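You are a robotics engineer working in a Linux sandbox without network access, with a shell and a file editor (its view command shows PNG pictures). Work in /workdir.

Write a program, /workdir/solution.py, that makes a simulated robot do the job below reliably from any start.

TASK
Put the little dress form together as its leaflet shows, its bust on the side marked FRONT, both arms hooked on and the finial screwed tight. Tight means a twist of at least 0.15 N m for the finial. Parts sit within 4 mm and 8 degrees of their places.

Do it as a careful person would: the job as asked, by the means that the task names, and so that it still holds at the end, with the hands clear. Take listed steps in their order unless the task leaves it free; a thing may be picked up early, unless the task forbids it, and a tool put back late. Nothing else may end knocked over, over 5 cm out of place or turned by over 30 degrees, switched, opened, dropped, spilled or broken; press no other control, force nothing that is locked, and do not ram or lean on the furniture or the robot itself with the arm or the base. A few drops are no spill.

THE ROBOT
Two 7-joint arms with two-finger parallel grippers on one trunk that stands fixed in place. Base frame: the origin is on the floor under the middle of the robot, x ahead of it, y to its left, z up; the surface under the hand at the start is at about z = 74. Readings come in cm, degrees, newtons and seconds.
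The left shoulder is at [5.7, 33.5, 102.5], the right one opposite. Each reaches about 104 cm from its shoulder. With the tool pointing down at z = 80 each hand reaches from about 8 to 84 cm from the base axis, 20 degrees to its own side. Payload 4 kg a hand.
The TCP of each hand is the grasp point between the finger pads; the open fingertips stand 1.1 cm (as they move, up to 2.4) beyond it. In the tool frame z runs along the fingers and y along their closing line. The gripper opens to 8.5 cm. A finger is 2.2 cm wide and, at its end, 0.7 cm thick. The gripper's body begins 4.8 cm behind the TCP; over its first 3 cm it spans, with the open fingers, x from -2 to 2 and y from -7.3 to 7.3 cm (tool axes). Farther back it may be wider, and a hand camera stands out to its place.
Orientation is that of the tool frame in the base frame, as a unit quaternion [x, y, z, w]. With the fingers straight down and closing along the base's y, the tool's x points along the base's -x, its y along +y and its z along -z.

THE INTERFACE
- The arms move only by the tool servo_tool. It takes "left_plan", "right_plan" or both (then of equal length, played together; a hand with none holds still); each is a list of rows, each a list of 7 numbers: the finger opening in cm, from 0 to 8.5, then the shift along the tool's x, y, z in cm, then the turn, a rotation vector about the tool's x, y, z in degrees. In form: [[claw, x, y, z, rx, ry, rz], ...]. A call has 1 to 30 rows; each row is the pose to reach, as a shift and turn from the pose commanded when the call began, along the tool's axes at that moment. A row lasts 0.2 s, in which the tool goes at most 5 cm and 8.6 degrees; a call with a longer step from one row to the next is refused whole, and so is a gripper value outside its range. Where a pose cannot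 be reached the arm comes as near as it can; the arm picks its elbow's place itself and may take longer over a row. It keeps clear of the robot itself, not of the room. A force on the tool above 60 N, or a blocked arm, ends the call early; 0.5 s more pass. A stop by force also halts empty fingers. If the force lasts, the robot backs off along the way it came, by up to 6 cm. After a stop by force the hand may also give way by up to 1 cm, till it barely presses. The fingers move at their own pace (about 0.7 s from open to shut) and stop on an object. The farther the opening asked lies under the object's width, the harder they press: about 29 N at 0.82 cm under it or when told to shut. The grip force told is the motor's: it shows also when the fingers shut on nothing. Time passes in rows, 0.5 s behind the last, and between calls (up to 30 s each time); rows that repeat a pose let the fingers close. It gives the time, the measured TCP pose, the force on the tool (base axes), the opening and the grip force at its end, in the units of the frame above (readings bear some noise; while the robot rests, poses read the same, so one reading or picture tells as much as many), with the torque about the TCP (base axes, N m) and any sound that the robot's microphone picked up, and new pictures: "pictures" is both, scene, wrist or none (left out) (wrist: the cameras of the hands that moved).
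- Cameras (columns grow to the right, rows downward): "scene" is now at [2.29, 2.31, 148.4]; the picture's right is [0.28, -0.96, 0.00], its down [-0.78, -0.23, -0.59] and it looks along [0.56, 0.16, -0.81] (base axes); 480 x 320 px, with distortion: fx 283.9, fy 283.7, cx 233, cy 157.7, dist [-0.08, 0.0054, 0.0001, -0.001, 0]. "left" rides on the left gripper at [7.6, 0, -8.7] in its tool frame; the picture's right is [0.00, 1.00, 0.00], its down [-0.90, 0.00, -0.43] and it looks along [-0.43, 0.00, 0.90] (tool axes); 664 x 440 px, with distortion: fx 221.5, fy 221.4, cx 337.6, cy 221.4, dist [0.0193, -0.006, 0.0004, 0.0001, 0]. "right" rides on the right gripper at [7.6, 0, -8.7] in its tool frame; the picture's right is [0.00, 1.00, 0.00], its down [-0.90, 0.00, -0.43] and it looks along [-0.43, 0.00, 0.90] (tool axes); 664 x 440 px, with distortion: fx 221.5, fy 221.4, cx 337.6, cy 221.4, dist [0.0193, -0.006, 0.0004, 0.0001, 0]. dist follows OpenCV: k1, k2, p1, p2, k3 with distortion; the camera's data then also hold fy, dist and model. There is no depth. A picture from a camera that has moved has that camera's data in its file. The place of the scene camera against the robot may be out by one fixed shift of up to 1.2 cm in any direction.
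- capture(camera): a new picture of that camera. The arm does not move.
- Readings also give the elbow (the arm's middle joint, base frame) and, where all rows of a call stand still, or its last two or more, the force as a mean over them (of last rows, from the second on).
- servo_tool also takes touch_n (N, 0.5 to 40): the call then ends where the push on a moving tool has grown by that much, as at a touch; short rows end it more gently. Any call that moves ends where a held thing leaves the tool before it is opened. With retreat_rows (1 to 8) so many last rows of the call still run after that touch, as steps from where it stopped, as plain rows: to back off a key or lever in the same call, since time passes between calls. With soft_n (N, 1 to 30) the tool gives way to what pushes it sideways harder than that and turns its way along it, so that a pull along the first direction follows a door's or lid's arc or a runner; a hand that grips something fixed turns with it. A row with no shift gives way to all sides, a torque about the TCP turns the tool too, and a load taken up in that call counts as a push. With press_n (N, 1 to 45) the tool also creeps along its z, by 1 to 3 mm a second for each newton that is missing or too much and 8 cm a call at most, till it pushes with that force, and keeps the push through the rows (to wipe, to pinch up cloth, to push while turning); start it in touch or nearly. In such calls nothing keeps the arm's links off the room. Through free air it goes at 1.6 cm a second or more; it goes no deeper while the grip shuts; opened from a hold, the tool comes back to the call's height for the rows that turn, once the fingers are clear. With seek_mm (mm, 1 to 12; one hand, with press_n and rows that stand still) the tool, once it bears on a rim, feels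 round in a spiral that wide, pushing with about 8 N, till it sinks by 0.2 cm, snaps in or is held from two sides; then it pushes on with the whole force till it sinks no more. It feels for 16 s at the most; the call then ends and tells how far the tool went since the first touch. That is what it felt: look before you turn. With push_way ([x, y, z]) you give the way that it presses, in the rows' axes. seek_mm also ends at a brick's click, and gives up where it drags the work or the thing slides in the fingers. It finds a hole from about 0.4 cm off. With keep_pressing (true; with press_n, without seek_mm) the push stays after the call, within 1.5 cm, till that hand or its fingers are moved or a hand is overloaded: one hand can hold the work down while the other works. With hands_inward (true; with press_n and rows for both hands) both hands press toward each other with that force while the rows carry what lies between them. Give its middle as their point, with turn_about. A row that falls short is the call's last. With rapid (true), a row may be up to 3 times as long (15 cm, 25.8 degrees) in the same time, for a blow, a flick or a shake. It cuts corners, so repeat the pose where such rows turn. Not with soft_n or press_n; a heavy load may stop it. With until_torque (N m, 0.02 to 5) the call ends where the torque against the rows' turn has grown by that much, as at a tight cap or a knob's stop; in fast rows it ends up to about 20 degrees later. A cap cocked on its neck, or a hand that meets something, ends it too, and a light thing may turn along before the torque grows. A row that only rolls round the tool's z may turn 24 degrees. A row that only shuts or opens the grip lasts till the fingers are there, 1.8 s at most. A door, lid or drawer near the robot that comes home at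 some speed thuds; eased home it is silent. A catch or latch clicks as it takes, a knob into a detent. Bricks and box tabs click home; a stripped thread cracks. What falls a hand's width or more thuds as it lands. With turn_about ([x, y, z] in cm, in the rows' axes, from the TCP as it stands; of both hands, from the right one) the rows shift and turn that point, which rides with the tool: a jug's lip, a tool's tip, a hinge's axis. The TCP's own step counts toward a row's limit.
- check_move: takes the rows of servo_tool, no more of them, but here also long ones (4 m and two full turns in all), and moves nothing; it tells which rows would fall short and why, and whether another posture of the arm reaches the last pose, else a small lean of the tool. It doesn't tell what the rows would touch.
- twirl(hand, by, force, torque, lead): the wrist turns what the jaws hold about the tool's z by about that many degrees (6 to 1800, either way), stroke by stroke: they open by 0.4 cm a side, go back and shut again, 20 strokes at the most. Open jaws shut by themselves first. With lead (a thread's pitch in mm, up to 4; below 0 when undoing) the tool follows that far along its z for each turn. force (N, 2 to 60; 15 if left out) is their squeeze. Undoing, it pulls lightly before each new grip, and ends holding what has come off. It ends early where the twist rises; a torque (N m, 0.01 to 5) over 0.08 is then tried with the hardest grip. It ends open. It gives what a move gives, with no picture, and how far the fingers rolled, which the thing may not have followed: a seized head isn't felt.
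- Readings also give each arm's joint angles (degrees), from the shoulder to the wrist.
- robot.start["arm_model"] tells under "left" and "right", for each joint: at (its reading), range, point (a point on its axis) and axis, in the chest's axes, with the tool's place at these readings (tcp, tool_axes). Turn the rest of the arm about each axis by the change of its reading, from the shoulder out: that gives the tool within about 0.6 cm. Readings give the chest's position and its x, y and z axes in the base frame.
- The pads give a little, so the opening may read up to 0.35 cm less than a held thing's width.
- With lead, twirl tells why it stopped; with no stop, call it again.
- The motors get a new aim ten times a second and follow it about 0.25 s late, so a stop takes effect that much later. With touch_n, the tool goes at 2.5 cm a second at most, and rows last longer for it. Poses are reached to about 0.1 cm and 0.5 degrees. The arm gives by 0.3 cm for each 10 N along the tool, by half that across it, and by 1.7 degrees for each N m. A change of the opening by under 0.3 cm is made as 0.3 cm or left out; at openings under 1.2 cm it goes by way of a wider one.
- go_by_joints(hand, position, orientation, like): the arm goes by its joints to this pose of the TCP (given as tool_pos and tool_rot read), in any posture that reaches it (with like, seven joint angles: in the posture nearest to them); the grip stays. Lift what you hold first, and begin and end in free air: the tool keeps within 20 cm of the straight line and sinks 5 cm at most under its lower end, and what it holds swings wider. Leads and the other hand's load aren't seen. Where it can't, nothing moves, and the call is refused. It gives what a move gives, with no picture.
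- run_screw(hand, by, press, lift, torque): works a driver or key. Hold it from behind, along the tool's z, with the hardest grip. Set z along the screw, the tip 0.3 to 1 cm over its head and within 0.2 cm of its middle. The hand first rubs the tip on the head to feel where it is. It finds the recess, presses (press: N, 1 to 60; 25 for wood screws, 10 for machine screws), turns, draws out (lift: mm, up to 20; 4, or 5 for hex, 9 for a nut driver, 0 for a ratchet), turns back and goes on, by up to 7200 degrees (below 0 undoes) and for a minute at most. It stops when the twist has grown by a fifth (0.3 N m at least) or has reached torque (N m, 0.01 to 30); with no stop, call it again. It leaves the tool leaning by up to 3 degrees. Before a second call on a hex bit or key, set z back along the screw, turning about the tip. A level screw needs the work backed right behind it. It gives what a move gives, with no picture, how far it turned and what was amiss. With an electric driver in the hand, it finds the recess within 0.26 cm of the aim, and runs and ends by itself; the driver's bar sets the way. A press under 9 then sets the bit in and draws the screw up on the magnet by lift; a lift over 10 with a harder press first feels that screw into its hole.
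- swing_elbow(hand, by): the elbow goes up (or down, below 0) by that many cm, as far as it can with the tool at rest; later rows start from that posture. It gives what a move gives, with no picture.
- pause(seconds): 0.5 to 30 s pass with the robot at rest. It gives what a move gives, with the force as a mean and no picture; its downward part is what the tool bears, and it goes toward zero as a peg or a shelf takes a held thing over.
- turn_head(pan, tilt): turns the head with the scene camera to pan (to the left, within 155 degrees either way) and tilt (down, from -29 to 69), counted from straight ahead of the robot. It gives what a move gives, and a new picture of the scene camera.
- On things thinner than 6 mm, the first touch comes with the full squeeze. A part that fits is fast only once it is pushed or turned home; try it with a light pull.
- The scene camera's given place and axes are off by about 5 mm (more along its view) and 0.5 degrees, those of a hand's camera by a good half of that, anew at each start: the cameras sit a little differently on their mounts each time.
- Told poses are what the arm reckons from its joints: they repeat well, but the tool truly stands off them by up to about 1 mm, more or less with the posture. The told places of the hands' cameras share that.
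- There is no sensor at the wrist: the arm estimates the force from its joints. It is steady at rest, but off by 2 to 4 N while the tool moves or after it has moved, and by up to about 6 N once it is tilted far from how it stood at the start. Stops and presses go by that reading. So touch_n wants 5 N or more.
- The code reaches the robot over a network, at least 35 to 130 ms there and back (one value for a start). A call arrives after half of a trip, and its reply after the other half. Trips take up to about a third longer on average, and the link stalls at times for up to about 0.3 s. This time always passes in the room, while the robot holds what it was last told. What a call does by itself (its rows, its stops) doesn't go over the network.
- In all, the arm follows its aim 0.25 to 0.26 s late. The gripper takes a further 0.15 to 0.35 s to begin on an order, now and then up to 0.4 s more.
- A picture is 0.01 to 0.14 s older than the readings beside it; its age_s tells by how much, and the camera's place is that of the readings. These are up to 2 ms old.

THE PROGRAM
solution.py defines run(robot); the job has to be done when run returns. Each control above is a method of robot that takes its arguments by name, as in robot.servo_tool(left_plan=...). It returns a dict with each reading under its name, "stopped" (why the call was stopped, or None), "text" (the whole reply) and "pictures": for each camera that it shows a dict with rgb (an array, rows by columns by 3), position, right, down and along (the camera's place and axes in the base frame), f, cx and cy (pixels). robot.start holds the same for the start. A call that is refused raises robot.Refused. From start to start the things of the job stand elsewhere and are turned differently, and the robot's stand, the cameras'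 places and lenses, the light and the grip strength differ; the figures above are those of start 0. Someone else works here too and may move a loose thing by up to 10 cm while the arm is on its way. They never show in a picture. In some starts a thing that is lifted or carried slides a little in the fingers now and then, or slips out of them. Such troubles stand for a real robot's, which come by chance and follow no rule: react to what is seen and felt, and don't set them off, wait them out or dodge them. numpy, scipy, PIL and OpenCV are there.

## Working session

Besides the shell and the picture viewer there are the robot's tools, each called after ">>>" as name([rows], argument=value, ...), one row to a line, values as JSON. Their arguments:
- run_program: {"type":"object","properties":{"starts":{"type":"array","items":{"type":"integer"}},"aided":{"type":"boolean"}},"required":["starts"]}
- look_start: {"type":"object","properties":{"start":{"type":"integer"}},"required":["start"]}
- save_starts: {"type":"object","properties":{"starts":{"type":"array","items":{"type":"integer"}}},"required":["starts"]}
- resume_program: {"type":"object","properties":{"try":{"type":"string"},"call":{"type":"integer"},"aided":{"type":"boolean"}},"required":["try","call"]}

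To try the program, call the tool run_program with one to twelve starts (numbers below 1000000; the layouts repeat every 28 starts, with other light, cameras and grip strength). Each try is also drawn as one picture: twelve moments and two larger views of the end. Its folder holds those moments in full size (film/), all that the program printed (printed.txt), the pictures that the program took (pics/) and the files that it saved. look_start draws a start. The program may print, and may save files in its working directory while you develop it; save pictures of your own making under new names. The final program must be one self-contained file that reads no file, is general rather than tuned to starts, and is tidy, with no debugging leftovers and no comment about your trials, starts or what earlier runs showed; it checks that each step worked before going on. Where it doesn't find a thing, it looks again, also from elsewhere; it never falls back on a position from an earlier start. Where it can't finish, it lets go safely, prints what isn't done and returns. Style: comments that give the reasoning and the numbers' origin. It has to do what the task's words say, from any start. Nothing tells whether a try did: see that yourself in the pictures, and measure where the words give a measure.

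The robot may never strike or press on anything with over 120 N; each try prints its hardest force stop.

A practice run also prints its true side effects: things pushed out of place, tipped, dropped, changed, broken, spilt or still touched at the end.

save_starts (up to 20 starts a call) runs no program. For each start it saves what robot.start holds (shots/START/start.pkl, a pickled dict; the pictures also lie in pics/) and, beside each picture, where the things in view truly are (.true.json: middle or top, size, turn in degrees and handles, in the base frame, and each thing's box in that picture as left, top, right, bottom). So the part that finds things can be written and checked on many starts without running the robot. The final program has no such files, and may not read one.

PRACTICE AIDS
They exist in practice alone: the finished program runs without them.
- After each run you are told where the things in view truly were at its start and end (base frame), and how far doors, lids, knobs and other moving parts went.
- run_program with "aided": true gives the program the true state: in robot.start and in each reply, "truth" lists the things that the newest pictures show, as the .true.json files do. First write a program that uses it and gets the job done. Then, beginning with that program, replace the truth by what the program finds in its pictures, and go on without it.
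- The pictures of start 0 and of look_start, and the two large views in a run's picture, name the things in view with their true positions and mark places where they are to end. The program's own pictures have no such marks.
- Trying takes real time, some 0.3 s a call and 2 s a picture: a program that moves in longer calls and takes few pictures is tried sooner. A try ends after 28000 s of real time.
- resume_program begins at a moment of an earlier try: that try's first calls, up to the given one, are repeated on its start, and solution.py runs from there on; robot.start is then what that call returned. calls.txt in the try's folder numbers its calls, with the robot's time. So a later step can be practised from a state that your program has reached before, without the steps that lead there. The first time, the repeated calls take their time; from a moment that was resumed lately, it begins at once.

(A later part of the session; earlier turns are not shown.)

>>> run_program(starts=[200,201,202,203,204,205,206,207,208,209,210,211], aided=false)

```text
start 200: the program ran to its end; ended at 1286 s after 585 calls; force stops 0; side effects: none; picture: runs/033_start200/film.png
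truly, at the start (base frame, cm): square pole middle [57.3, 16.8, 75.3], turned 80.0 degrees; hip section middle [81.1, 9.3, 76.3], turned -46.0 degrees; waist section middle [57.8, 4.0, 75.3], turned -81.0 degrees; bust section middle [60.5, -34.9, 78.0], turned -153.0 degrees; padded arm middle [54.6, -15.5, 74.7], turned -112.0 degrees; padded arm middle [68.0, -18.8, 74.7], turned -59.0 degrees; neck cap middle [56.9, -6.3, 74.5], turned 17.0 degrees; finial middle [78.1, -25.1, 75.4], turned -45.0 degrees; dress form foot middle [68.5, -5.0, 75.3], turned -90.0 degrees; pole holder middle [74.5, 20.0, 75.1], turned -90.0 degrees
truly, at the end (base frame, cm): square pole middle [68.5, -5.0, 86.4], turned -3.0 degrees; hip section middle [68.5, -5.0, 83.3], turned -93.0 degrees; waist section middle [68.5, -5.0, 86.9], turned -93.0 degrees; bust section middle [68.3, -5.0, 92.2], turned -93.0 degrees; padded arm middle [68.7, -0.4, 89.5], turned 87.0 degrees; padded arm middle [68.3, -9.6, 89.5], turned -93.0 degrees; neck cap middle [68.4, -5.0, 96.7], turned 44.0 degrees; finial middle [68.5, -5.0, 98.6], turned -49.0 degrees; broken gear middle [64.5, -45.5, 74.6], turned -90.0 degrees
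Trouble: no longer seen in place: waist.
Trouble: the bust faces the other way.
The dress form is together, and its finial is tight.

start 201: the program ran to its end; ended at 1364 s after 575 calls; force stops 0; side effects: none; picture: runs/033_start201/film.png
truly, at the start (base frame, cm): square pole middle [67.7, 37.6, 75.3], turned 140.0 degrees; hip section middle [58.7, 15.6, 76.3], turned -93.0 degrees; waist section middle [82.2, 29.5, 75.3], turned 47.0 degrees; bust section middle [74.8, -19.9, 78.0], turned -125.0 degrees; padded arm middle [47.9, 0.0, 74.7], turned -92.0 degrees; padded arm middle [61.1, -11.2, 74.7], turned -81.0 degrees; neck cap middle [41.3, 19.0, 74.5], turned 46.0 degrees; finial middle [65.4, -19.8, 75.4], turned 174.0 degrees; dress form foot middle [63.5, 0.0, 75.3], turned -90.0 degrees; pole holder middle [69.5, 25.0, 75.1], turned -90.0 degrees; broken gear middle [59.5, -40.5, 74.6], turned -90.0 degrees; dress form leaflet middle [92.2, -2.6, 87.3], turned -90.0 degrees
truly, at the end (base frame, cm): square pole middle [63.5, 0.0, 86.4], turned 87.0 degrees; hip section middle [63.5, 0.0, 83.3], turned -92.0 degrees; waist section middle [63.5, 0.0, 86.9], turned -93.0 degrees; bust section middle [63.3, 0.0, 92.2], turned -93.0 degrees; padded arm middle [63.2, -4.7, 89.5], turned -93.0 degrees; padded arm middle [63.8, 4.6, 89.5], turned 87.0 degrees; neck cap middle [63.5, -0.1, 96.7], turned 71.0 degrees; finial middle [63.5, 0.0, 98.6], turned 166.0 degrees; broken gear middle [59.5, -40.5, 74.6], turned -90.0 degrees; crank middle [66.5, -54.1, 81.7], turned -90.0 degrees; pole holder middle [69.5, 25.0, 75.1], turned -90.0 degrees
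Trouble: the bust has slipped out of the left hand.
The dress form is together, and its finial is tight.

start 202: the program ran to its end; ended at 1316 s after 599 calls; force stops 0; side effects: none; picture: runs/033_start202/film.png
truly, at the start (base frame, cm): square pole middle [72.7, 25.3, 75.3], turned 53.0 degrees; hip section middle [45.0, 12.6, 76.3], turned 172.0 degrees; waist section middle [46.4, -11.9, 75.3], turned -48.0 degrees; bust section middle [76.0, -9.8, 78.0], turned 25.0 degrees; padded arm middle [49.8, -20.6, 74.7], turned -70.0 degrees; padded arm middle [66.5, -34.0, 74.7], turned -127.0 degrees; neck cap middle [53.4, 3.3, 74.5], turned -53.0 degrees; finial middle [69.6, -25.5, 75.4], turned -153.0 degrees; pole holder middle [69.5, 15.0, 75.1], turned -90.0 degrees; dress form foot middle [63.5, -10.0, 75.3], turned -90.0 degrees
truly, at the end (base frame, cm): square pole middle [63.5, -10.0, 86.4], turned 87.0 degrees; hip section middle [63.5, -10.0, 83.3], turned -93.0 degrees; waist section middle [63.5, -10.0, 86.9], turned 87.0 degrees; bust section middle [63.3, -9.9, 92.2], turned -93.0 degrees; padded arm middle [63.8, -5.3, 89.5], turned 87.0 degrees; padded arm middle [63.3, -14.6, 89.5], turned -93.0 degrees; neck cap middle [63.6, -10.0, 96.7], turned -32.0 degrees; finial middle [63.5, -10.0, 98.6], turned 180.0 degrees; broken gear middle [59.5, -50.5, 74.6], turned -90.0 degrees
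Trouble: the pole has shifted in the fingers.
Trouble: no longer seen in place: cap.
The dress form is together, and its finial is tight.

start 203: the program ran to its end; ended at 1173 s after 530 calls; force stops 0; side effects: none; picture: runs/033_start203/film.png
truly, at the start (base frame, cm): square pole middle [36.7, 3.4, 75.3], turned -36.0 degrees; hip section middle [50.2, 21.4, 76.3], turned 155.0 degrees; waist section middle [60.4, 10.2, 75.3], turned -40.0 degrees; bust section middle [73.0, -34.3, 78.0], turned 105.0 degrees; padded arm middle [68.3, -21.9, 74.7], turned -61.0 degrees; padded arm middle [52.1, -31.5, 74.7], turned -95.0 degrees; neck cap middle [63.3, 0.5, 74.5], turned -144.0 degrees; finial middle [63.5, -40.5, 75.4], turned -25.0 degrees; pole holder middle [69.5, 15.0, 75.1], turned -90.0 degrees; dress form foot middle [63.5, -10.0, 75.3], turned -90.0 degrees
truly, at the end (base frame, cm): square pole middle [63.5, -10.0, 86.4], turned -3.0 degrees; hip section middle [63.5, -10.0, 83.3], turned -93.0 degrees; waist section middle [63.6, -10.0, 86.9], turned -93.0 degrees; bust section middle [63.3, -10.0, 92.2], turned -93.0 degrees; padded arm middle [63.8, -5.4, 89.5], turned 87.0 degrees; padded arm middle [63.3, -14.6, 89.5], turned -93.0 degrees; neck cap middle [63.6, -10.0, 96.7], turned -129.0 degrees; finial middle [63.5, -10.0, 98.6], turned -74.0 degrees; broken gear middle [59.5, -50.5, 74.6], turned -90.0 degrees
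Trouble: no longer seen in place: cap.
The dress form is together, and its finial is tight.

start 204: the program ran to its end; ended at 1173 s after 539 calls; force stops 0; side effects: none; picture: runs/033_start204/film.png
truly, at the start (base frame, cm): square pole middle [77.5, 21.9, 75.3], turned -178.0 degrees; hip section middle [50.5, 14.8, 76.3], turned 159.0 degrees; waist section middle [46.3, -12.6, 75.3], turned 133.0 degrees; bust section middle [75.2, -6.1, 78.0], turned 107.0 degrees; padded arm middle [57.2, -18.1, 74.7], turned -87.0 degrees; padded arm middle [48.4, -23.9, 74.7], turned -98.0 degrees; neck cap middle [64.3, 29.1, 74.5], turned 31.0 degrees; finial middle [65.8, -19.7, 75.4], turned 101.0 degrees; dress form foot middle [63.5, -5.0, 75.3], turned -90.0 degrees; pole holder middle [69.5, 20.0, 75.1], turned -90.0 degrees
truly, at the end (base frame, cm): square pole middle [63.5, -5.0, 86.4], turned -3.0 degrees; hip section middle [63.5, -5.0, 83.3], turned -93.0 degrees; waist section middle [63.5, -5.0, 86.9], turned -93.0 degrees; bust section middle [63.3, -5.0, 92.2], turned -93.0 degrees; padded arm middle [63.7, -0.4, 89.5], turned 87.0 degrees; padded arm middle [63.3, -9.6, 89.5], turned -93.0 degrees; neck cap middle [63.5, -5.0, 96.7], turned -47.0 degrees; finial middle [63.5, -5.0, 98.6], turned 84.0 degrees; broken gear middle [59.5, -45.5, 74.6], turned -90.0 degrees
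Trouble: the right arm finds no clear way.
Trouble: the cap has slipped out of the left hand.
The dress form is together, and its finial is tight.

start 205: the program ran to its end; ended at 1127 s after 491 calls; force stops 0; side effects: none; picture: runs/033_start205/film.png
truly, at the start (base frame, cm): square pole middle [73.4, 21.4, 75.3], turned -51.0 degrees; hip section middle [74.9, 4.1, 76.3], turned 145.0 degrees; waist section middle [63.7, 3.3, 75.3], turned 30.0 degrees; bust section middle [76.8, -21.7, 78.0], turned 3.0 degrees; padded arm middle [51.3, -11.4, 74.7], turned -121.0 degrees; padded arm middle [49.3, -21.5, 74.7], turned -70.0 degrees; neck cap middle [54.7, 7.9, 74.5], turned -159.0 degrees; finial middle [63.5, -36.4, 75.4], turned 40.0 degrees; dress form foot middle [68.5, -10.0, 75.3], turned -90.0 degrees; pole holder middle [74.5, 15.0, 75.1], turned -90.0 degrees
truly, at the end (base frame, cm): square pole middle [68.5, -10.0, 86.4], turned 87.0 degrees; hip section middle [68.6, -10.0, 83.3], turned 87.0 degrees; waist section middle [68.6, -10.0, 86.9], turned 87.0 degrees; bust section middle [68.3, -10.0, 92.2], turned -93.0 degrees; padded arm middle [68.3, -14.6, 89.5], turned -93.0 degrees; padded arm middle [68.8, -5.4, 89.5], turned 87.0 degrees; neck cap middle [68.6, -10.0, 96.7], turned -131.0 degrees; finial middle [68.5, -10.0, 98.6], turned 13.0 degrees; broken gear middle [64.5, -50.5, 74.6], turned -90.0 degrees
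The dress form is together, and its finial is tight.

start 206: the program ran to its end; ended at 3106 s after 1026 calls; force stops 0; side effects: none; picture: runs/033_start206/film.png
truly, at the start (base frame, cm): square pole middle [61.8, 3.5, 75.3], turned -92.0 degrees; hip section middle [45.3, -13.2, 76.3], turned -135.0 degrees; waist section middle [53.3, 17.8, 75.3], turned -18.0 degrees; bust section middle [51.5, -37.7, 78.0], turned -177.0 degrees; padded arm middle [61.4, -23.9, 74.7], turned -84.0 degrees; padded arm middle [48.4, -22.9, 74.7], turned -79.0 degrees; neck cap middle [64.2, 24.2, 74.5], turned -21.0 degrees; finial middle [71.5, -32.6, 75.4], turned 150.0 degrees; dress form foot middle [63.5, -10.0, 75.3], turned -90.0 degrees; pole holder middle [69.5, 15.0, 75.1], turned -90.0 degrees; dress form leaflet middle [87.5, -15.8, 87.3], turned -86.0 degrees; broken gear middle [59.5, -50.5, 74.6], turned -90.0 degrees
truly, at the end (base frame, cm): square pole middle [63.5, -10.0, 86.4], turned 0.0 degrees; hip section middle [63.5, -10.0, 83.3], turned -90.0 degrees; waist section middle [63.5, -10.0, 86.9], turned 90.0 degrees; bust section middle [76.9, -30.0, 77.2], turned 32.0 degrees; padded arm middle [60.8, -24.3, 74.7], turned -90.0 degrees; padded arm middle [48.4, -22.9, 74.7], turned -79.0 degrees; neck cap middle [64.2, 24.2, 74.5], turned -21.0 degrees; finial middle [71.4, -33.2, 75.4], turned 144.0 degrees; broken gear middle [59.5, -50.5, 74.6], turned -90.0 degrees
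Trouble: the bust has slipped out of the right hand.
Trouble: the bust is not found.
Trouble: the bust is not found.
Trouble: the bust is not found.
Trouble: the bust is not found.
Trouble: the bust is not found.
Trouble: the bust is not found.
Trouble: the bust is not found.
Trouble: the bust is not found.
Trouble: the bust is not found.
Trouble: the bust is not found.
Trouble: the bust is not found.
Trouble: the bust is not found.
Trouble: the bust is not found.
Trouble: the bust is not found.
Trouble: the bust is not found.
Trouble: the bust is not found.
Trouble: the bust is not found.
Trouble: the bust is not found.
Not done: bust, arm 1, arm 2, cap, finial.

start 207: the program ran to its end; ended at 1089 s after 495 calls; force stops 0; side effects: none; picture: runs/033_start207/film.png
truly, at the start (base frame, cm): square pole middle [75.0, 2.8, 75.7], turned -44.0 degrees; hip section middle [54.6, 18.4, 76.3], turned -93.0 degrees; waist section middle [56.7, 6.1, 75.3], turned -67.0 degrees; bust section middle [56.5, -7.0, 78.0], turned -111.0 degrees; padded arm middle [54.5, -18.1, 74.7], turned -62.0 degrees; padded arm middle [63.0, -30.1, 74.7], turned -93.0 degrees; neck cap middle [73.5, 21.8, 74.5], turned -35.0 degrees; finial middle [77.2, -29.0, 75.4], turned -152.0 degrees; dress form foot middle [68.5, -10.0, 75.3], turned -90.0 degrees; broken gear middle [64.5, -50.5, 74.6], turned -90.0 degrees; pole holder middle [74.5, 15.0, 75.1], turned -90.0 degrees; crank middle [71.5, -64.1, 81.7], turned -90.0 degrees; dress form leaflet middle [97.1, -16.6, 87.3], turned -93.0 degrees
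truly, at the end (base frame, cm): square pole middle [68.5, -10.0, 86.4], turned 87.0 degrees; hip section middle [68.5, -10.0, 83.3], turned -93.0 degrees; waist section middle [68.5, -10.0, 86.9], turned -93.0 degrees; bust section middle [68.3, -10.0, 92.2], turned -93.0 degrees; padded arm middle [68.8, -5.3, 89.5], turned 87.0 degrees; padded arm middle [68.2, -14.6, 89.5], turned -93.0 degrees; neck cap middle [68.5, -9.9, 96.7], turned 13.0 degrees; finial middle [68.5, -10.0, 98.6], turned -164.0 degrees; broken gear middle [64.5, -50.5, 74.6], turned -90.0 degrees
The dress form is together, and its finial is tight.

start 208: the program ran to its end; ended at 1028 s after 462 calls; force stops 0; side effects: none; picture: runs/033_start208/film.png
truly, at the start (base frame, cm): square pole middle [43.4, 15.4, 75.3], turned -52.0 degrees; hip section middle [76.0, 12.6, 76.3], turned -81.0 degrees; waist section middle [74.6, -0.9, 75.3], turned -77.0 degrees; bust section middle [47.8, -1.1, 78.0], turned 110.0 degrees; padded arm middle [51.0, -12.4, 74.7], turned -66.0 degrees; padded arm middle [66.1, -15.6, 74.7], turned -84.0 degrees; neck cap middle [60.9, 13.8, 74.5], turned -131.0 degrees; finial middle [65.0, -28.1, 75.4], turned 154.0 degrees; pole holder middle [69.5, 25.0, 75.1], turned -90.0 degrees; dress form foot middle [63.5, 0.0, 75.3], turned -90.0 degrees
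truly, at the end (base frame, cm): square pole middle [63.5, 0.0, 86.4], turned 88.0 degrees; hip section middle [63.6, 0.0, 83.3], turned -92.0 degrees; waist section middle [63.6, 0.0, 86.9], turned -92.0 degrees; bust section middle [63.3, 0.0, 92.2], turned -93.0 degrees; padded arm middle [63.4, -4.7, 89.5], turned -93.0 degrees; padded arm middle [63.8, 4.6, 89.5], turned 87.0 degrees; neck cap middle [63.6, 0.0, 96.7], turned -90.0 degrees; finial middle [63.6, 0.0, 98.6], turned 138.0 degrees; broken gear middle [59.5, -40.5, 74.6], turned -90.0 degrees; crank middle [66.5, -54.2, 81.7], turned -90.0 degrees; pole holder middle [69.5, 25.0, 75.1], turned -90.0 degrees
The dress form is together, and its finial is tight.

start 209: the program ran to its end; ended at 1367 s after 619 calls; force stops 0; side effects: none; picture: runs/033_start209/film.png
truly, at the start (base frame, cm): square pole middle [47.7, 13.3, 75.3], turned 77.0 degrees; hip section middle [79.0, 2.5, 76.3], turned -55.0 degrees; waist section middle [63.7, 5.7, 75.3], turned 81.0 degrees; bust section middle [76.6, -23.9, 78.0], turned -112.0 degrees; padded arm middle [65.6, -24.7, 74.7], turned -90.0 degrees; padded arm middle [61.8, -34.6, 74.7], turned -61.0 degrees; neck cap middle [57.7, -13.9, 74.5], turned -160.0 degrees; finial middle [71.8, -33.6, 75.4], turned -90.0 degrees; broken gear middle [64.5, -50.5, 74.6], turned -90.0 degrees; pole holder middle [74.5, 15.0, 75.1], turned -90.0 degrees; crank middle [71.5, -64.1, 81.7], turned -90.0 degrees; dress form foot middle [68.5, -10.0, 75.3], turned -90.0 degrees; drive gear middle [71.5, -65.5, 78.3], turned -90.0 degrees; bridge plate middle [71.5, -69.1, 77.6], turned -90.0 degrees; thumb nut middle [71.5, -70.3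, 78.7], turned -90.0 degrees; winding cone middle [71.5, -74.3, 84.4], turned -90.0 degrees
truly, at the end (base frame, cm): square pole middle [68.5, -10.0, 86.4], turned -3.0 degrees; hip section middle [68.5, -10.0, 83.3], turned 87.0 degrees; waist section middle [68.5, -10.0, 86.9], turned 87.0 degrees; bust section middle [68.3, -10.0, 92.2], turned -93.0 degrees; padded arm middle [68.3, -14.6, 89.5], turned -93.0 degrees; padded arm middle [68.8, -5.3, 89.5], turned 87.0 degrees; neck cap middle [68.5, -10.0, 96.7], turned -134.0 degrees; finial middle [68.5, -10.0, 98.6], turned -91.0 degrees; broken gear middle [64.5, -50.5, 74.6], turned -90.0 degrees
Trouble: no longer seen in place: waist.
Trouble: the bust faces the other way.
The dress form is together, and its finial is tight.

start 210: the program ran to its end; ended at 1296 s after 614 calls; force stops 0; side effects: none; picture: runs/033_start210/film.png
truly, at the start (base frame, cm): square pole middle [70.8, 3.3, 75.7], turned -40.0 degrees; hip section middle [51.5, -12.9, 76.3], turned -90.0 degrees; waist section middle [53.2, 6.8, 75.3], turned -70.0 degrees; bust section middle [55.5, -39.2, 78.0], turned -24.0 degrees; padded arm middle [64.9, -21.5, 74.7], turned -121.0 degrees; padded arm middle [48.1, -27.9, 74.7], turned -128.0 degrees; neck cap middle [72.8, -2.9, 74.5], turned -167.0 degrees; finial middle [70.4, -28.4, 75.4], turned 171.0 degrees; pole holder middle [69.5, 15.0, 75.1], turned -90.0 degrees; dress form foot middle [63.5, -10.0, 75.3], turned -90.0 degrees; broken gear middle [59.5, -50.5, 74.6], turned -90.0 degrees
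truly, at the end (base frame, cm): square pole middle [63.5, -10.1, 86.4], turned 84.0 degrees; hip section middle [63.5, -10.1, 83.3], turned -96.0 degrees; waist section middle [63.6, -10.1, 86.9], turned -97.0 degrees; bust section middle [63.3, -10.0, 92.2], turned -97.0 degrees; padded arm middle [64.1, -5.4, 89.5], turned 83.0 degrees; padded arm middle [63.0, -14.6, 89.5], turned -97.0 degrees; neck cap middle [63.5, -10.0, 96.7], turned -180.0 degrees; finial middle [63.5, -10.1, 98.6], turned 143.0 degrees; broken gear middle [59.5, -50.5, 74.6], turned -90.0 degrees
Trouble: no longer seen in place: cap.
Trouble: no longer seen in place: cap.
Trouble: no longer seen in place: cap.
Trouble: no longer seen in place: cap.
The dress form is together, and its finial is tight.

start 211: the program ran to its end; ended at 1448 s after 635 calls; force stops 0; side effects: none; picture: runs/033_start211/film.png
truly, at the start (base frame, cm): square pole middle [52.6, 9.3, 75.3], turned -33.0 degrees; hip section middle [76.4, -18.4, 76.3], turned 148.0 degrees; waist section middle [48.3, -13.0, 75.3], turned -110.0 degrees; bust section middle [70.2, 2.5, 78.0], turned 59.0 degrees; padded arm middle [49.7, -21.7, 74.7], turned -98.0 degrees; padded arm middle [62.9, -32.2, 74.7], turned -116.0 degrees; neck cap middle [57.6, 8.8, 74.5], turned 7.0 degrees; finial middle [71.4, -31.3, 75.4], turned -174.0 degrees; pole holder middle [69.5, 15.0, 75.1], turned -90.0 degrees; dress form foot middle [63.5, -10.0, 75.3], turned -90.0 degrees; broken gear middle [59.5, -50.5, 74.6], turned -90.0 degrees
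truly, at the end (base frame, cm): square pole middle [63.5, -10.0, 86.4], turned -3.0 degrees; hip section middle [63.6, -10.1, 83.3], turned -93.0 degrees; waist section middle [63.5, -10.1, 86.9], turned -94.0 degrees; bust section middle [63.3, -10.0, 92.2], turned -94.0 degrees; padded arm middle [63.9, -5.4, 89.5], turned 86.0 degrees; padded arm middle [63.2, -14.7, 89.5], turned -94.0 degrees; neck cap middle [63.6, -10.0, 96.7], turned -46.0 degrees; finial middle [63.5, -10.0, 98.6], turned -159.0 degrees; broken gear middle [59.5, -50.5, 74.6], turned -90.0 degrees
Trouble: the hip has slipped out of the left hand.
Trouble: no longer seen in place: finial.
The dress form is together, and its finial is tight.
```

```bash
cd /workdir && cp solution.py /tmp/final_v1.py && cp -r src /tmp/src_v1 && ls runs/033_start206 && ls runs/033_start206/pics | wc -l && ls runs/033_start206/pics | sed -n 40,110p | tr '\n' ' '; cat dev/lib.py | head -60; cat runs/033_start206/pics/$(ls runs/033_start206/pics | grep json | sed -n 30p)
```

```text
calls.txt
film
film.png
pics
printed.txt
solution.py
500
090_left.png 097_left.json 097_left.png 1002_left.json 1002_left.png 1005_left.json 1005_left.png 1008_left.json 1008_left.png 1014_right.json 1014_right.png 1017_right.json 1017_right.png 1020_right.json 1020_right.png 1024_right.json 1024_right.png 1032_right.json 1032_right.png 1038_right.json 1038_right.png 1041_right.json 1041_right.png 1044_right.json 1044_right.png 1050_left.json 1050_left.png 1054_left.json 1054_left.png 1057_left.json 1057_left.png 1062_right.json 1062_right.png 1065_right.json 1065_right.png 1068_right.json 1068_right.png 106_left.json 106_left.png 1071_right.json 1071_right.png 1078_right.json 1078_right.png 107_right.json 107_right.png 1084_right.json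 1084_right.png 1087_right.json 1087_right.png 1090_right.json 1090_right.png 109_left.json 109_left.png 110_right.json 110_right.png 121_left.json 121_left.png 122_right.json 122_right.png 132_right.json 132_right.png 139_right.json 139_right.png 152_right.json 152_right.png 153_left.json 153_left.png 155_right.json 155_right.png 156_left.json 156_left.png import glob,pickle,sys,time
sys.path.insert(0,'dev')
for _f in sorted(glob.glob('src/*.py')): exec(compile(open(_f).read(),_f,'exec'))
from mont import *
np.set_printoptions(precision=2,suppress=True,linewidth=200)
def load_log(d):
    L=pickle.load(open(d+'/log.pkl','rb'))
    for v in L['views']: v['pic']['rgb']=cv2.imdecode(np.frombuffer(v['pic']['rgb'],np.uint8),1)
    return L
def as_view(v,mount=None):
    w=View(v['pic'],v['mount'] if mount is None else mount,v['tool'],v['gap'])
    w.hides=[(hand_at(v['gap'],with_camera=False),v['tool']),(hand_at(v['other'][1]),v['other'][0])]
    return w
{"position": [66.08, -30.1, 89.27], "right": [0.0001, 1.0, 0.0005], "down": [0.636, -0.0005, 0.7717], "along": [0.7717, 0.0002, -0.636], "f": 221.5, "cx": 337.6, "cy": 221.4, "fy": 221.4, "dist": [0.0193, -0.006, 0.0004, 0.0001, 0], "model": "radial", "age_s": 0.082}
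```

View /workdir/runs/033_start206/film.png

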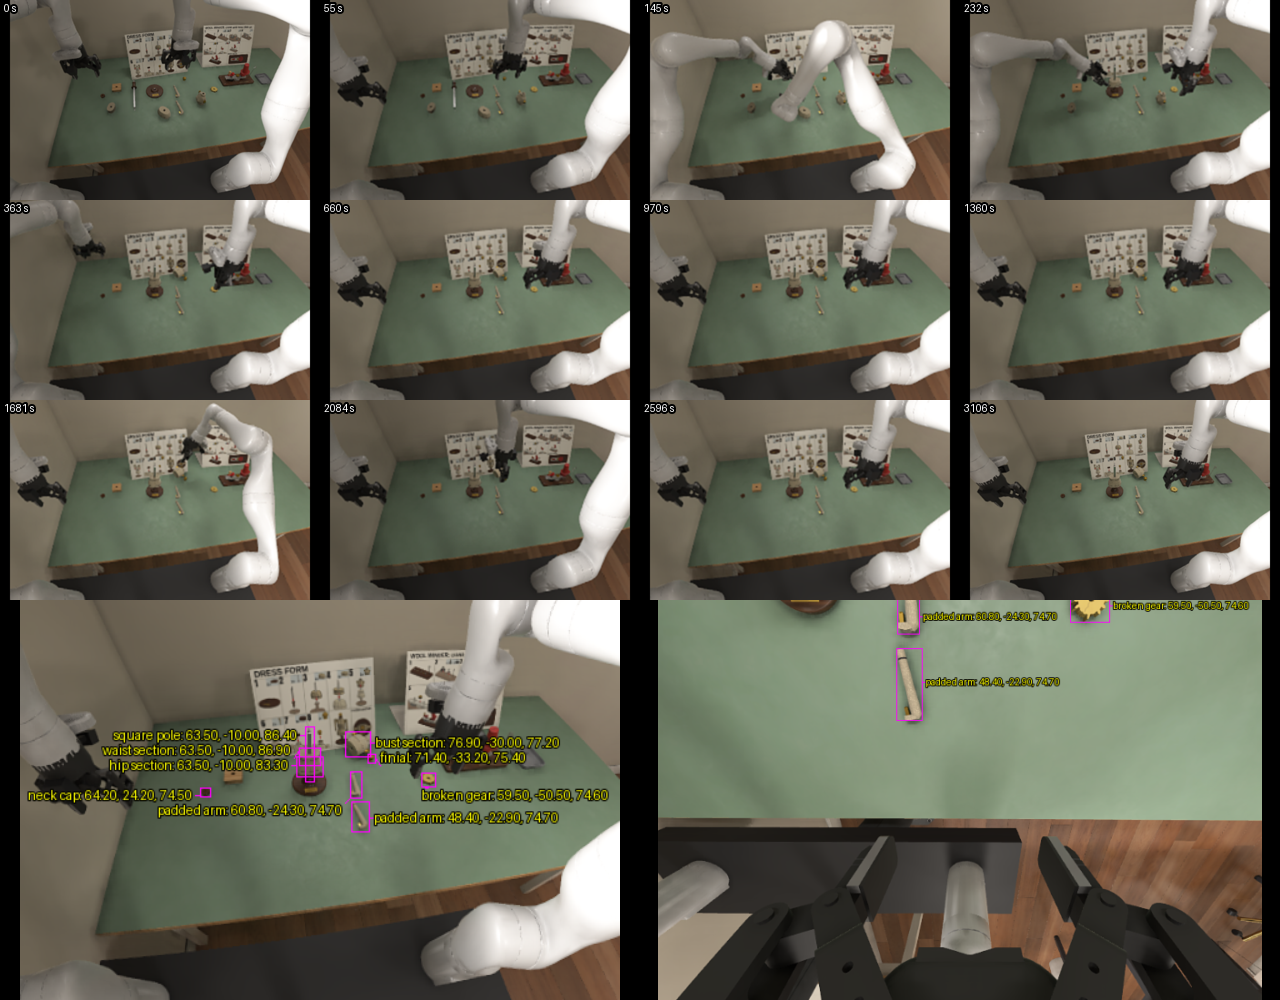

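```bash
cd /workdir && cat dev/mont.py; sed -n 150,260p runs/033_start206/calls.txt | awk '{printf "%s:%s ", $1,$4}'; echo; ls runs/033_start206/pics | grep png | sort -n | sed -n 25,70p | tr '\n' ' '; python3 - <<'P'
import json,glob,cv2,numpy as np,re,os
fs=sorted(glob.glob('runs/033_start206/pics/*_right.png'),key=lambda f:int(os.path.basename(f).split('_')[0]))
P=np.array([76.9,-30,77.2]); out=[]
for f in fs:
    n=int(os.path.basename(f).split('_')[0])
    if n<185: continue
    j=json.load(open(f[:-3]+'json')); d=P-j['position']; z=d@j['along']
    if z<=0: continue
    u=j['cx']+j['f']*(d@j['right'])/z; v=j['cy']+j['f']*(d@j['down'])/z
    if 40<u<620 and 40<v<400:
        im=cv2.imread(f); r=int(221*9/z); c=cv2.getRectSubPix(im,(2*r,2*r),(u,v)); c=cv2.resize(c,(380,380),interpolation=cv2.INTER_CUBIC); cv2.putText(c,str(n),(5,20),0,0.7,(0,255,255),2); out.append(c)
out=out[:12]; out+=[out[0]*0]*(12-len(out))
cv2.imwrite('pics/see.png',np.vstack([np.hstack(out[i:i+4]) for i in (0,4,8)]))
P
```

```text
import pickle,cv2,numpy as np,sys
def montage(ims,cols,path):
    h=max(i.shape[0] for i in ims); w=max(i.shape[1] for i in ims)
    rows=(len(ims)+cols-1)//cols
    M=np.zeros((rows*h,cols*w,3),np.uint8)
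    for k,i in enumerate(ims):
        if i.ndim==2: i=np.dstack([i]*3)
        M[(k//cols)*h:(k//cols)*h+i.shape[0],(k%cols)*w:(k%cols)*w+i.shape[1]]=i
    cv2.imwrite(path,M[:,:,::-1])
def label(im,t):
    im=np.ascontiguousarray(im); cv2.putText(im,str(t),(4,16),0,0.55,(255,255,0),1,cv2.LINE_AA); return im
def overlay(rgb,draws,k=3,crop=None,gamma=0.8,pad=12,size=None):
    if crop is None:
        a=np.vstack([d[0] for d in draws]); crop=(*np.maximum(0,a.min(0)-pad).astype(int),*(a.max(0)+pad).astype(int))
    x0,y0,x1,y1=crop; sub=np.asarray(rgb)[y0:y1,x0:x1]
    if size: k=min(size[0]/sub.shape[1],size[1]/sub.shape[0],8)
    im=cv2.resize((255*(sub/255.)**gamma).astype(np.uint8),None,fx=k,fy=k,interpolation=cv2.INTER_CUBIC)
    for u,m,w in draws:
        for a,b,c in zip(u,m,w):
            A=tuple(np.round(((a-[x0,y0]+.5)*k-.5)*8).astype(int).tolist()); B=tuple(np.round(((b-[x0,y0]+.5)*k-.5)*8).astype(int).tolist())
            if c>.3: cv2.line(im,A,B,(0,0,255),1,cv2.LINE_AA,3)
            cv2.circle(im,A,7,(255,0,0) if c>.3 else (255,255,0),-1,cv2.LINE_AA,3)
    return im[::-1,::-1]
150:servo_tool 151:servo_tool 152:servo_tool 153:servo_tool 154:capture 155:go_by_joints 156:go_by_joints 157:go_by_joints 158:go_by_joints 159:servo_tool 160:go_by_joints 161:servo_tool 162:capture 163:go_by_joints 164:servo_tool 165:capture 166:go_by_joints 167:servo_tool 168:capture 169:go_by_joints 170:servo_tool 171:capture 172:go_by_joints 173:go_by_joints 174:servo_tool 175:go_by_joints 176:servo_tool 177:capture 178:go_by_joints 179:servo_tool 180:capture 181:go_by_joints 182:servo_tool 183:capture 184:go_by_joints 185:go_by_joints 186:servo_tool 187:capture 188:go_by_joints 189:go_by_joints 190:servo_tool 191:go_by_joints 192:go_by_joints 193:servo_tool 194:capture 195:go_by_joints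 196:go_by_joints 197:go_by_joints 198:go_by_joints 199:servo_tool 200:capture 201:go_by_joints 202:servo_tool 203:capture 204:go_by_joints 205:servo_tool 206:capture 207:go_by_joints 208:go_by_joints 209:servo_tool 210:go_by_joints 211:servo_tool 212:capture 213:go_by_joints 214:go_by_joints 215:servo_tool 216:capture 217:go_by_joints 218:servo_tool 219:capture 220:go_by_joints 221:servo_tool 222:go_by_joints 223:servo_tool 224:capture 225:go_by_joints 226:servo_tool 227:capture 228:go_by_joints 229:servo_tool 230:capture 231:go_by_joints 232:servo_tool 233:capture 234:go_by_joints 235:servo_tool 236:go_by_joints 237:go_by_joints 238:servo_tool 239:capture 240:go_by_joints 241:go_by_joints 242:go_by_joints 243:go_by_joints 244:servo_tool 245:capture 246:go_by_joints 247:servo_tool 248:capture 249:go_by_joints 250:servo_tool 251:capture 252:go_by_joints 253:go_by_joints 254:servo_tool 255:go_by_joints 256:servo_tool 257:capture 258:go_by_joints 259:servo_tool 260:capture 
110_right.png 121_left.png 122_right.png 132_right.png 139_right.png 152_right.png 153_left.png 155_right.png 156_left.png 159_right.png 160_left.png 169_right.png 170_left.png 178_right.png 184_right.png 193_left.png 197_left.png 200_left.png 203_left.png 209_right.png 213_right.png 216_right.png 220_right.png 228_right.png 235_right.png 238_right.png 241_right.png 248_left.png 252_left.png 255_left.png 261_right.png 264_right.png 267_right.png 270_right.png 277_right.png 283_right.png 286_right.png 290_right.png 297_left.png 300_left.png 303_left.png 306_left.png 311_right.png 315_right.png 318_right.png 322_right.png 
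```

View /workdir/pics/see.png

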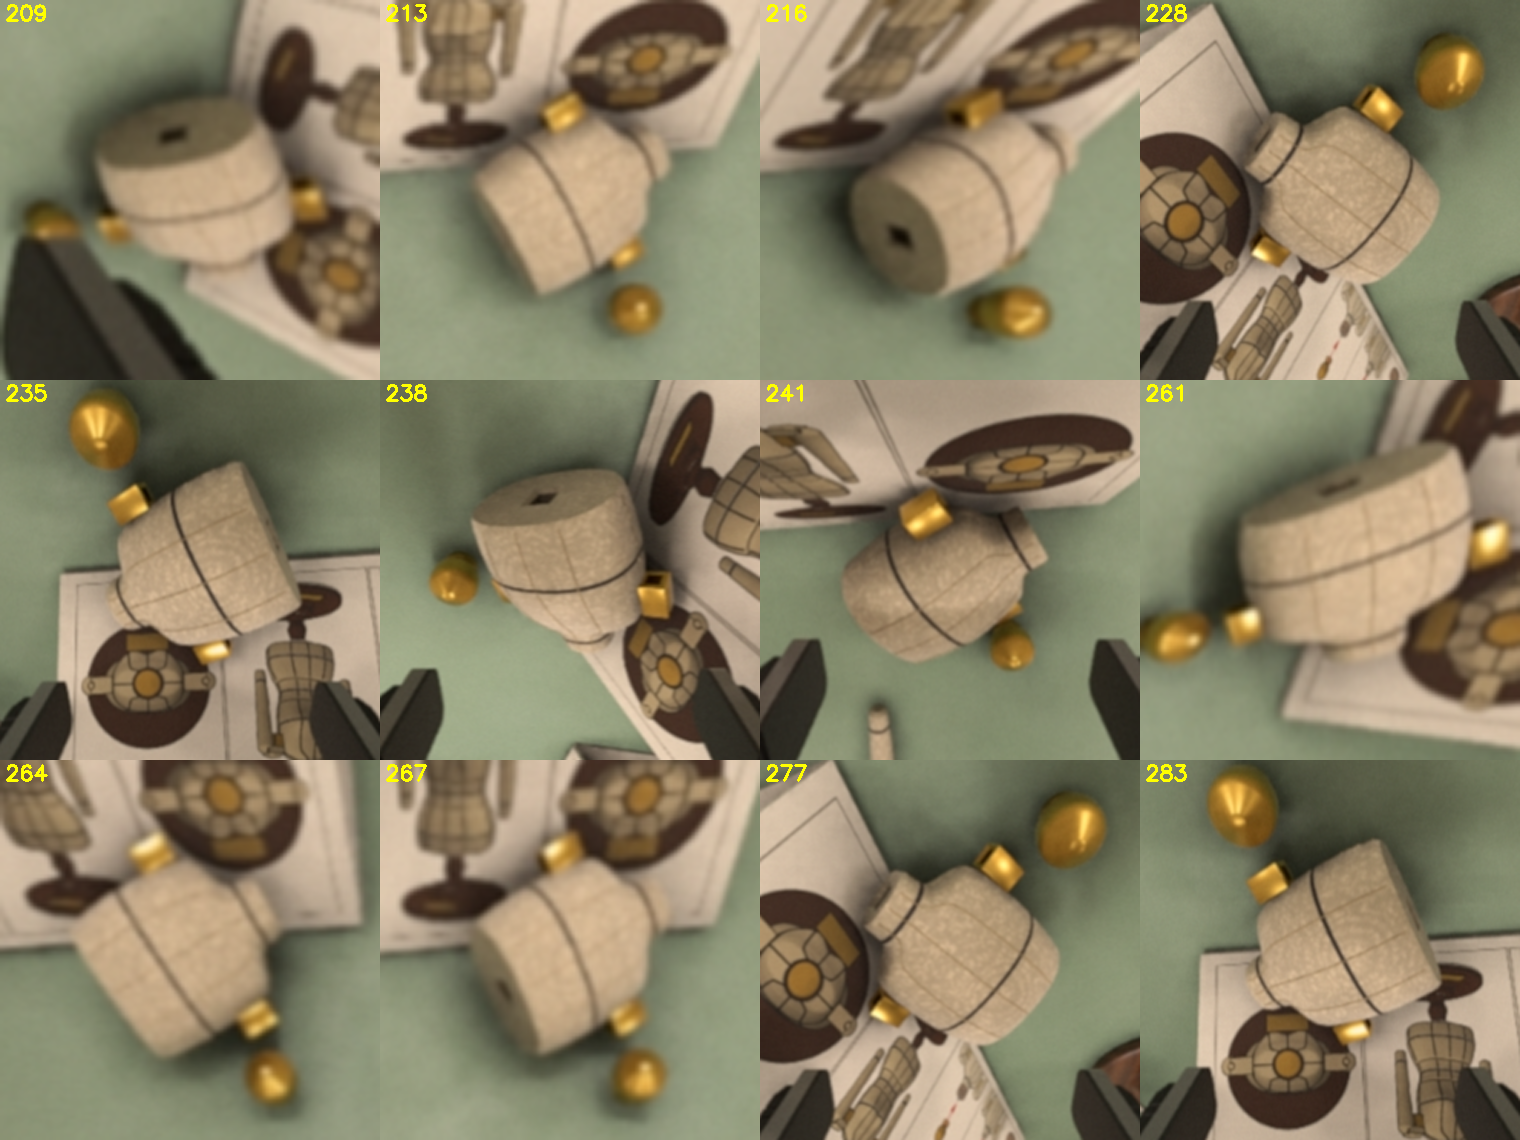

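>>> save_starts(starts=[206,200,209,210])

```text
shots/206: start.pkl, pics/000_scene.true.json, pics/000_right.true.json, pics/000_left.true.json
shots/200: start.pkl, pics/000_scene.true.json, pics/000_right.true.json, pics/000_left.true.json
shots/209: start.pkl, pics/000_scene.true.json, pics/000_right.true.json, pics/000_left.true.json
shots/210: start.pkl, pics/000_scene.true.json, pics/000_right.true.json, pics/000_left.true.json
```

```bash
cd /workdir && cat dev/fake.py | head -80; ls runs/033_start206/pics | grep png | sort -n | sed -n 1,26p | tr '\n' ' '; grep -c . runs/033_start206/calls.txt
```

```text
# planner test without the simulator: python3 dev/fake.py seed0 seed1 [move] ; layout = seed % 28
import os; os.environ['OMP_NUM_THREADS']=os.environ['OPENBLAS_NUM_THREADS']='1'
exec(open('dev/lib.py').read()); exec(open('dev/hooks.py').read())
import json,io,contextlib
cv2.setNumThreads(1)
if not os.path.exists('dev/room.pkl'):
    L=pickle.load(open('runs/020_start16/log.pkl','rb')); pickle.dump(L['states'][32]['room'],open('dev/room.pkl','wb'))
ROOM=pickle.load(open('dev/room.pkl','rb'))
class FakeRobot:
    class Refused(Exception): pass
    def __init__(s,start):
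        s.start=start; s.ch={h:Chain(start,h) for h in HANDS}; s.q={h:np.array(start[h+'_joint angles'],float) for h in HANDS}
        s.aim={h:s.ch[h].forward(s.q[h])[0][0] for h in HANDS}; s.gap={h:8.5 for h in HANDS}; s.stop={h:0 for h in HANDS}; s.t=0; s.watch=None
    def reply(s):
        r=dict(stopped=None,time_s=s.t,text='')
        for h in HANDS:
            p=s.ch[h].forward(s.q[h])[0][0]
            r.update({h+'_tool_pos':p[:3,3],h+'_tool_rot':Rotation.from_matrix(p[:3,:3]).as_quat(),h+'_joint angles':s.q[h].copy(),h+'_grip_width':s.gap[h],h+'_wrist_force':[0,0,0],h+'_wrist_torque':[0,0,0],h+'_grasp_force':0})
        return r
    def servo_tool(s,pictures=None,**k):
        for h in HANDS:
            rows=k.get(h+'_plan')
            if not rows: continue
            base=s.aim[h]; prev=np.zeros(6); path=[]
            assert len(rows)<=30
            for row in rows:
                d,a=gap(from_six(prev),from_six(row[1:])); prev=row[1:]
                if d>5 or a>8.6: raise s.Refused(f'long row {d:.1f} {a:.1f}')
                s.aim[h]=base@from_six(row[1:]); s.gap[h]=max(row[0],s.stop[h])
                q=s.ch[h].solve(s.aim[h],s.q[h],10)[0][0]; s.q[h]=q.clip(s.ch[h].low,s.ch[h].high); path.append(s.q[h])
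            if s.gap[h]>s.stop[h]+0.1: s.stop[h]=0
            s.t+=0.2*len(rows)+0.8
        return s.reply()
    def go_by_joints(s,hand,position,orientation,like):
        s.t+=1+np.abs(s.q[hand]-like).max()/15; s.q[hand]=np.array(like); s.aim[hand]=s.ch[hand].forward(like)[0][0]
        return s.reply()
better_reversed=lambda *a:-1
def layout(n,rng,move):
    T={}
    for f in glob.glob(f'shots/{n%28}/pics/*.true.json'):
        t=json.load(open(f))
        for x in (t if isinstance(t,list) else t['things']):
            if x['name'] in TRUE: T[(TRUE[x['name']],*x['centre'])]=x
    P={}; arms=0
    for (kind,*c),x in T.items():
        name=kind
        if kind=='arm': arms+=1; name=f'arm {arms}'
        if kind in ('pole','arm'):
            rest=resting(kind,RESTS[kind][rng.integers(len(RESTS[kind]))]); rest=turn(z=x['yaw']+90-heading(rest[:3,2]))@rest
            P[name]=shift(c[0],c[1],74)@rest
            if kind=='pole' and x['tilt']<94: P[name]=shift(*c)@turn(z=x['yaw']+90)@turn(y=x['tilt'])@shift(z=-POLE_TOP/2)
        else: P[name]=shift(c[0],c[1],74)@turn(z=x['yaw']-90)@resting(kind,STANDING)
    return P
def back_of(s,n):
    f=f'dev/back_{n}.npy'
    if not os.path.exists(f):
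        vs=[_view_of(s,h,s.robot.start['pictures'][h.name]) for h in s.hands.values()]; adjust([],vs,(12,8,5,3),mounts=[h.mount for h in s.hands.values()])
        np.save(f,Room(Hull(vs,74.0)).back)
    return np.load(f)
class Fake(Fitter):
    def __init__(s,n,move):
        s.rng=np.random.default_rng(n); s.moving=move; s.n=n
        Fitter.__init__(s,FakeRobot(pickle.load(open(f'shots/{n%28}/start.pkl','rb'))))
        for name,p in layout(n,s.rng,move).items(): s.things[name].pose=p
        d=s.things['foot'].pose[:3,3]-(68.5,0,74); s.room=Room.__new__(Room); s.room.__dict__.update(ROOM)
        s.room.clutter=ROOM['clutter']+d; s.room.back=back_of(s,n%28); s.room.left+=d[1]; s.hidden={}; s.moved=set()
        for h in s.hands.values(): s.park(h)
    def look(s,hand): s.robot.t+=0.2
    def recheck(s,view,thing):
        if thing.name not in s.moved and s.rng.random()<s.moving:
            for _ in range(200):
                a=s.rng.uniform(0,360); m=thing.middle; p=shift(*put(turn(z=a),(s.rng.uniform(4,10),0,0)))@shift(*m)@turn(z=s.rng.uniform(-20,20))@shift(*-m)@thing.pose
                sk=put(p,thing.solid.skin)
                if cKDTree(s.obstacles(thing)).query(sk)[0].min()>1 and s.room.distance(sk)[1].min()>1 and sk[:,0].min()>30: break
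            s.moved.add(thing.name); s.hidden[thing.name]=p; thing.pose=None; raise Moved(f'(moved {thing.name} to {put(p,thing.solid.middle)})')
        s.moved.add(thing.name)
    def find_lost(s):
        if SWEEP:
            with contextlib.suppress(Blocked): s.untangle()
            print(' views',len(s.look_over()))
000_left.png 000_right.png 000_scene.png 005_left.png 009_left.png 013_left.png 016_left.png 024_right.png 028_right.png 032_right.png 035_right.png 045_left.png 052_left.png 067_left.png 068_right.png 070_left.png 071_right.png 080_left.png 081_right.png 090_left.png 097_left.png 106_left.png 107_right.png 109_left.png 110_right.png 121_left.png 1026
```

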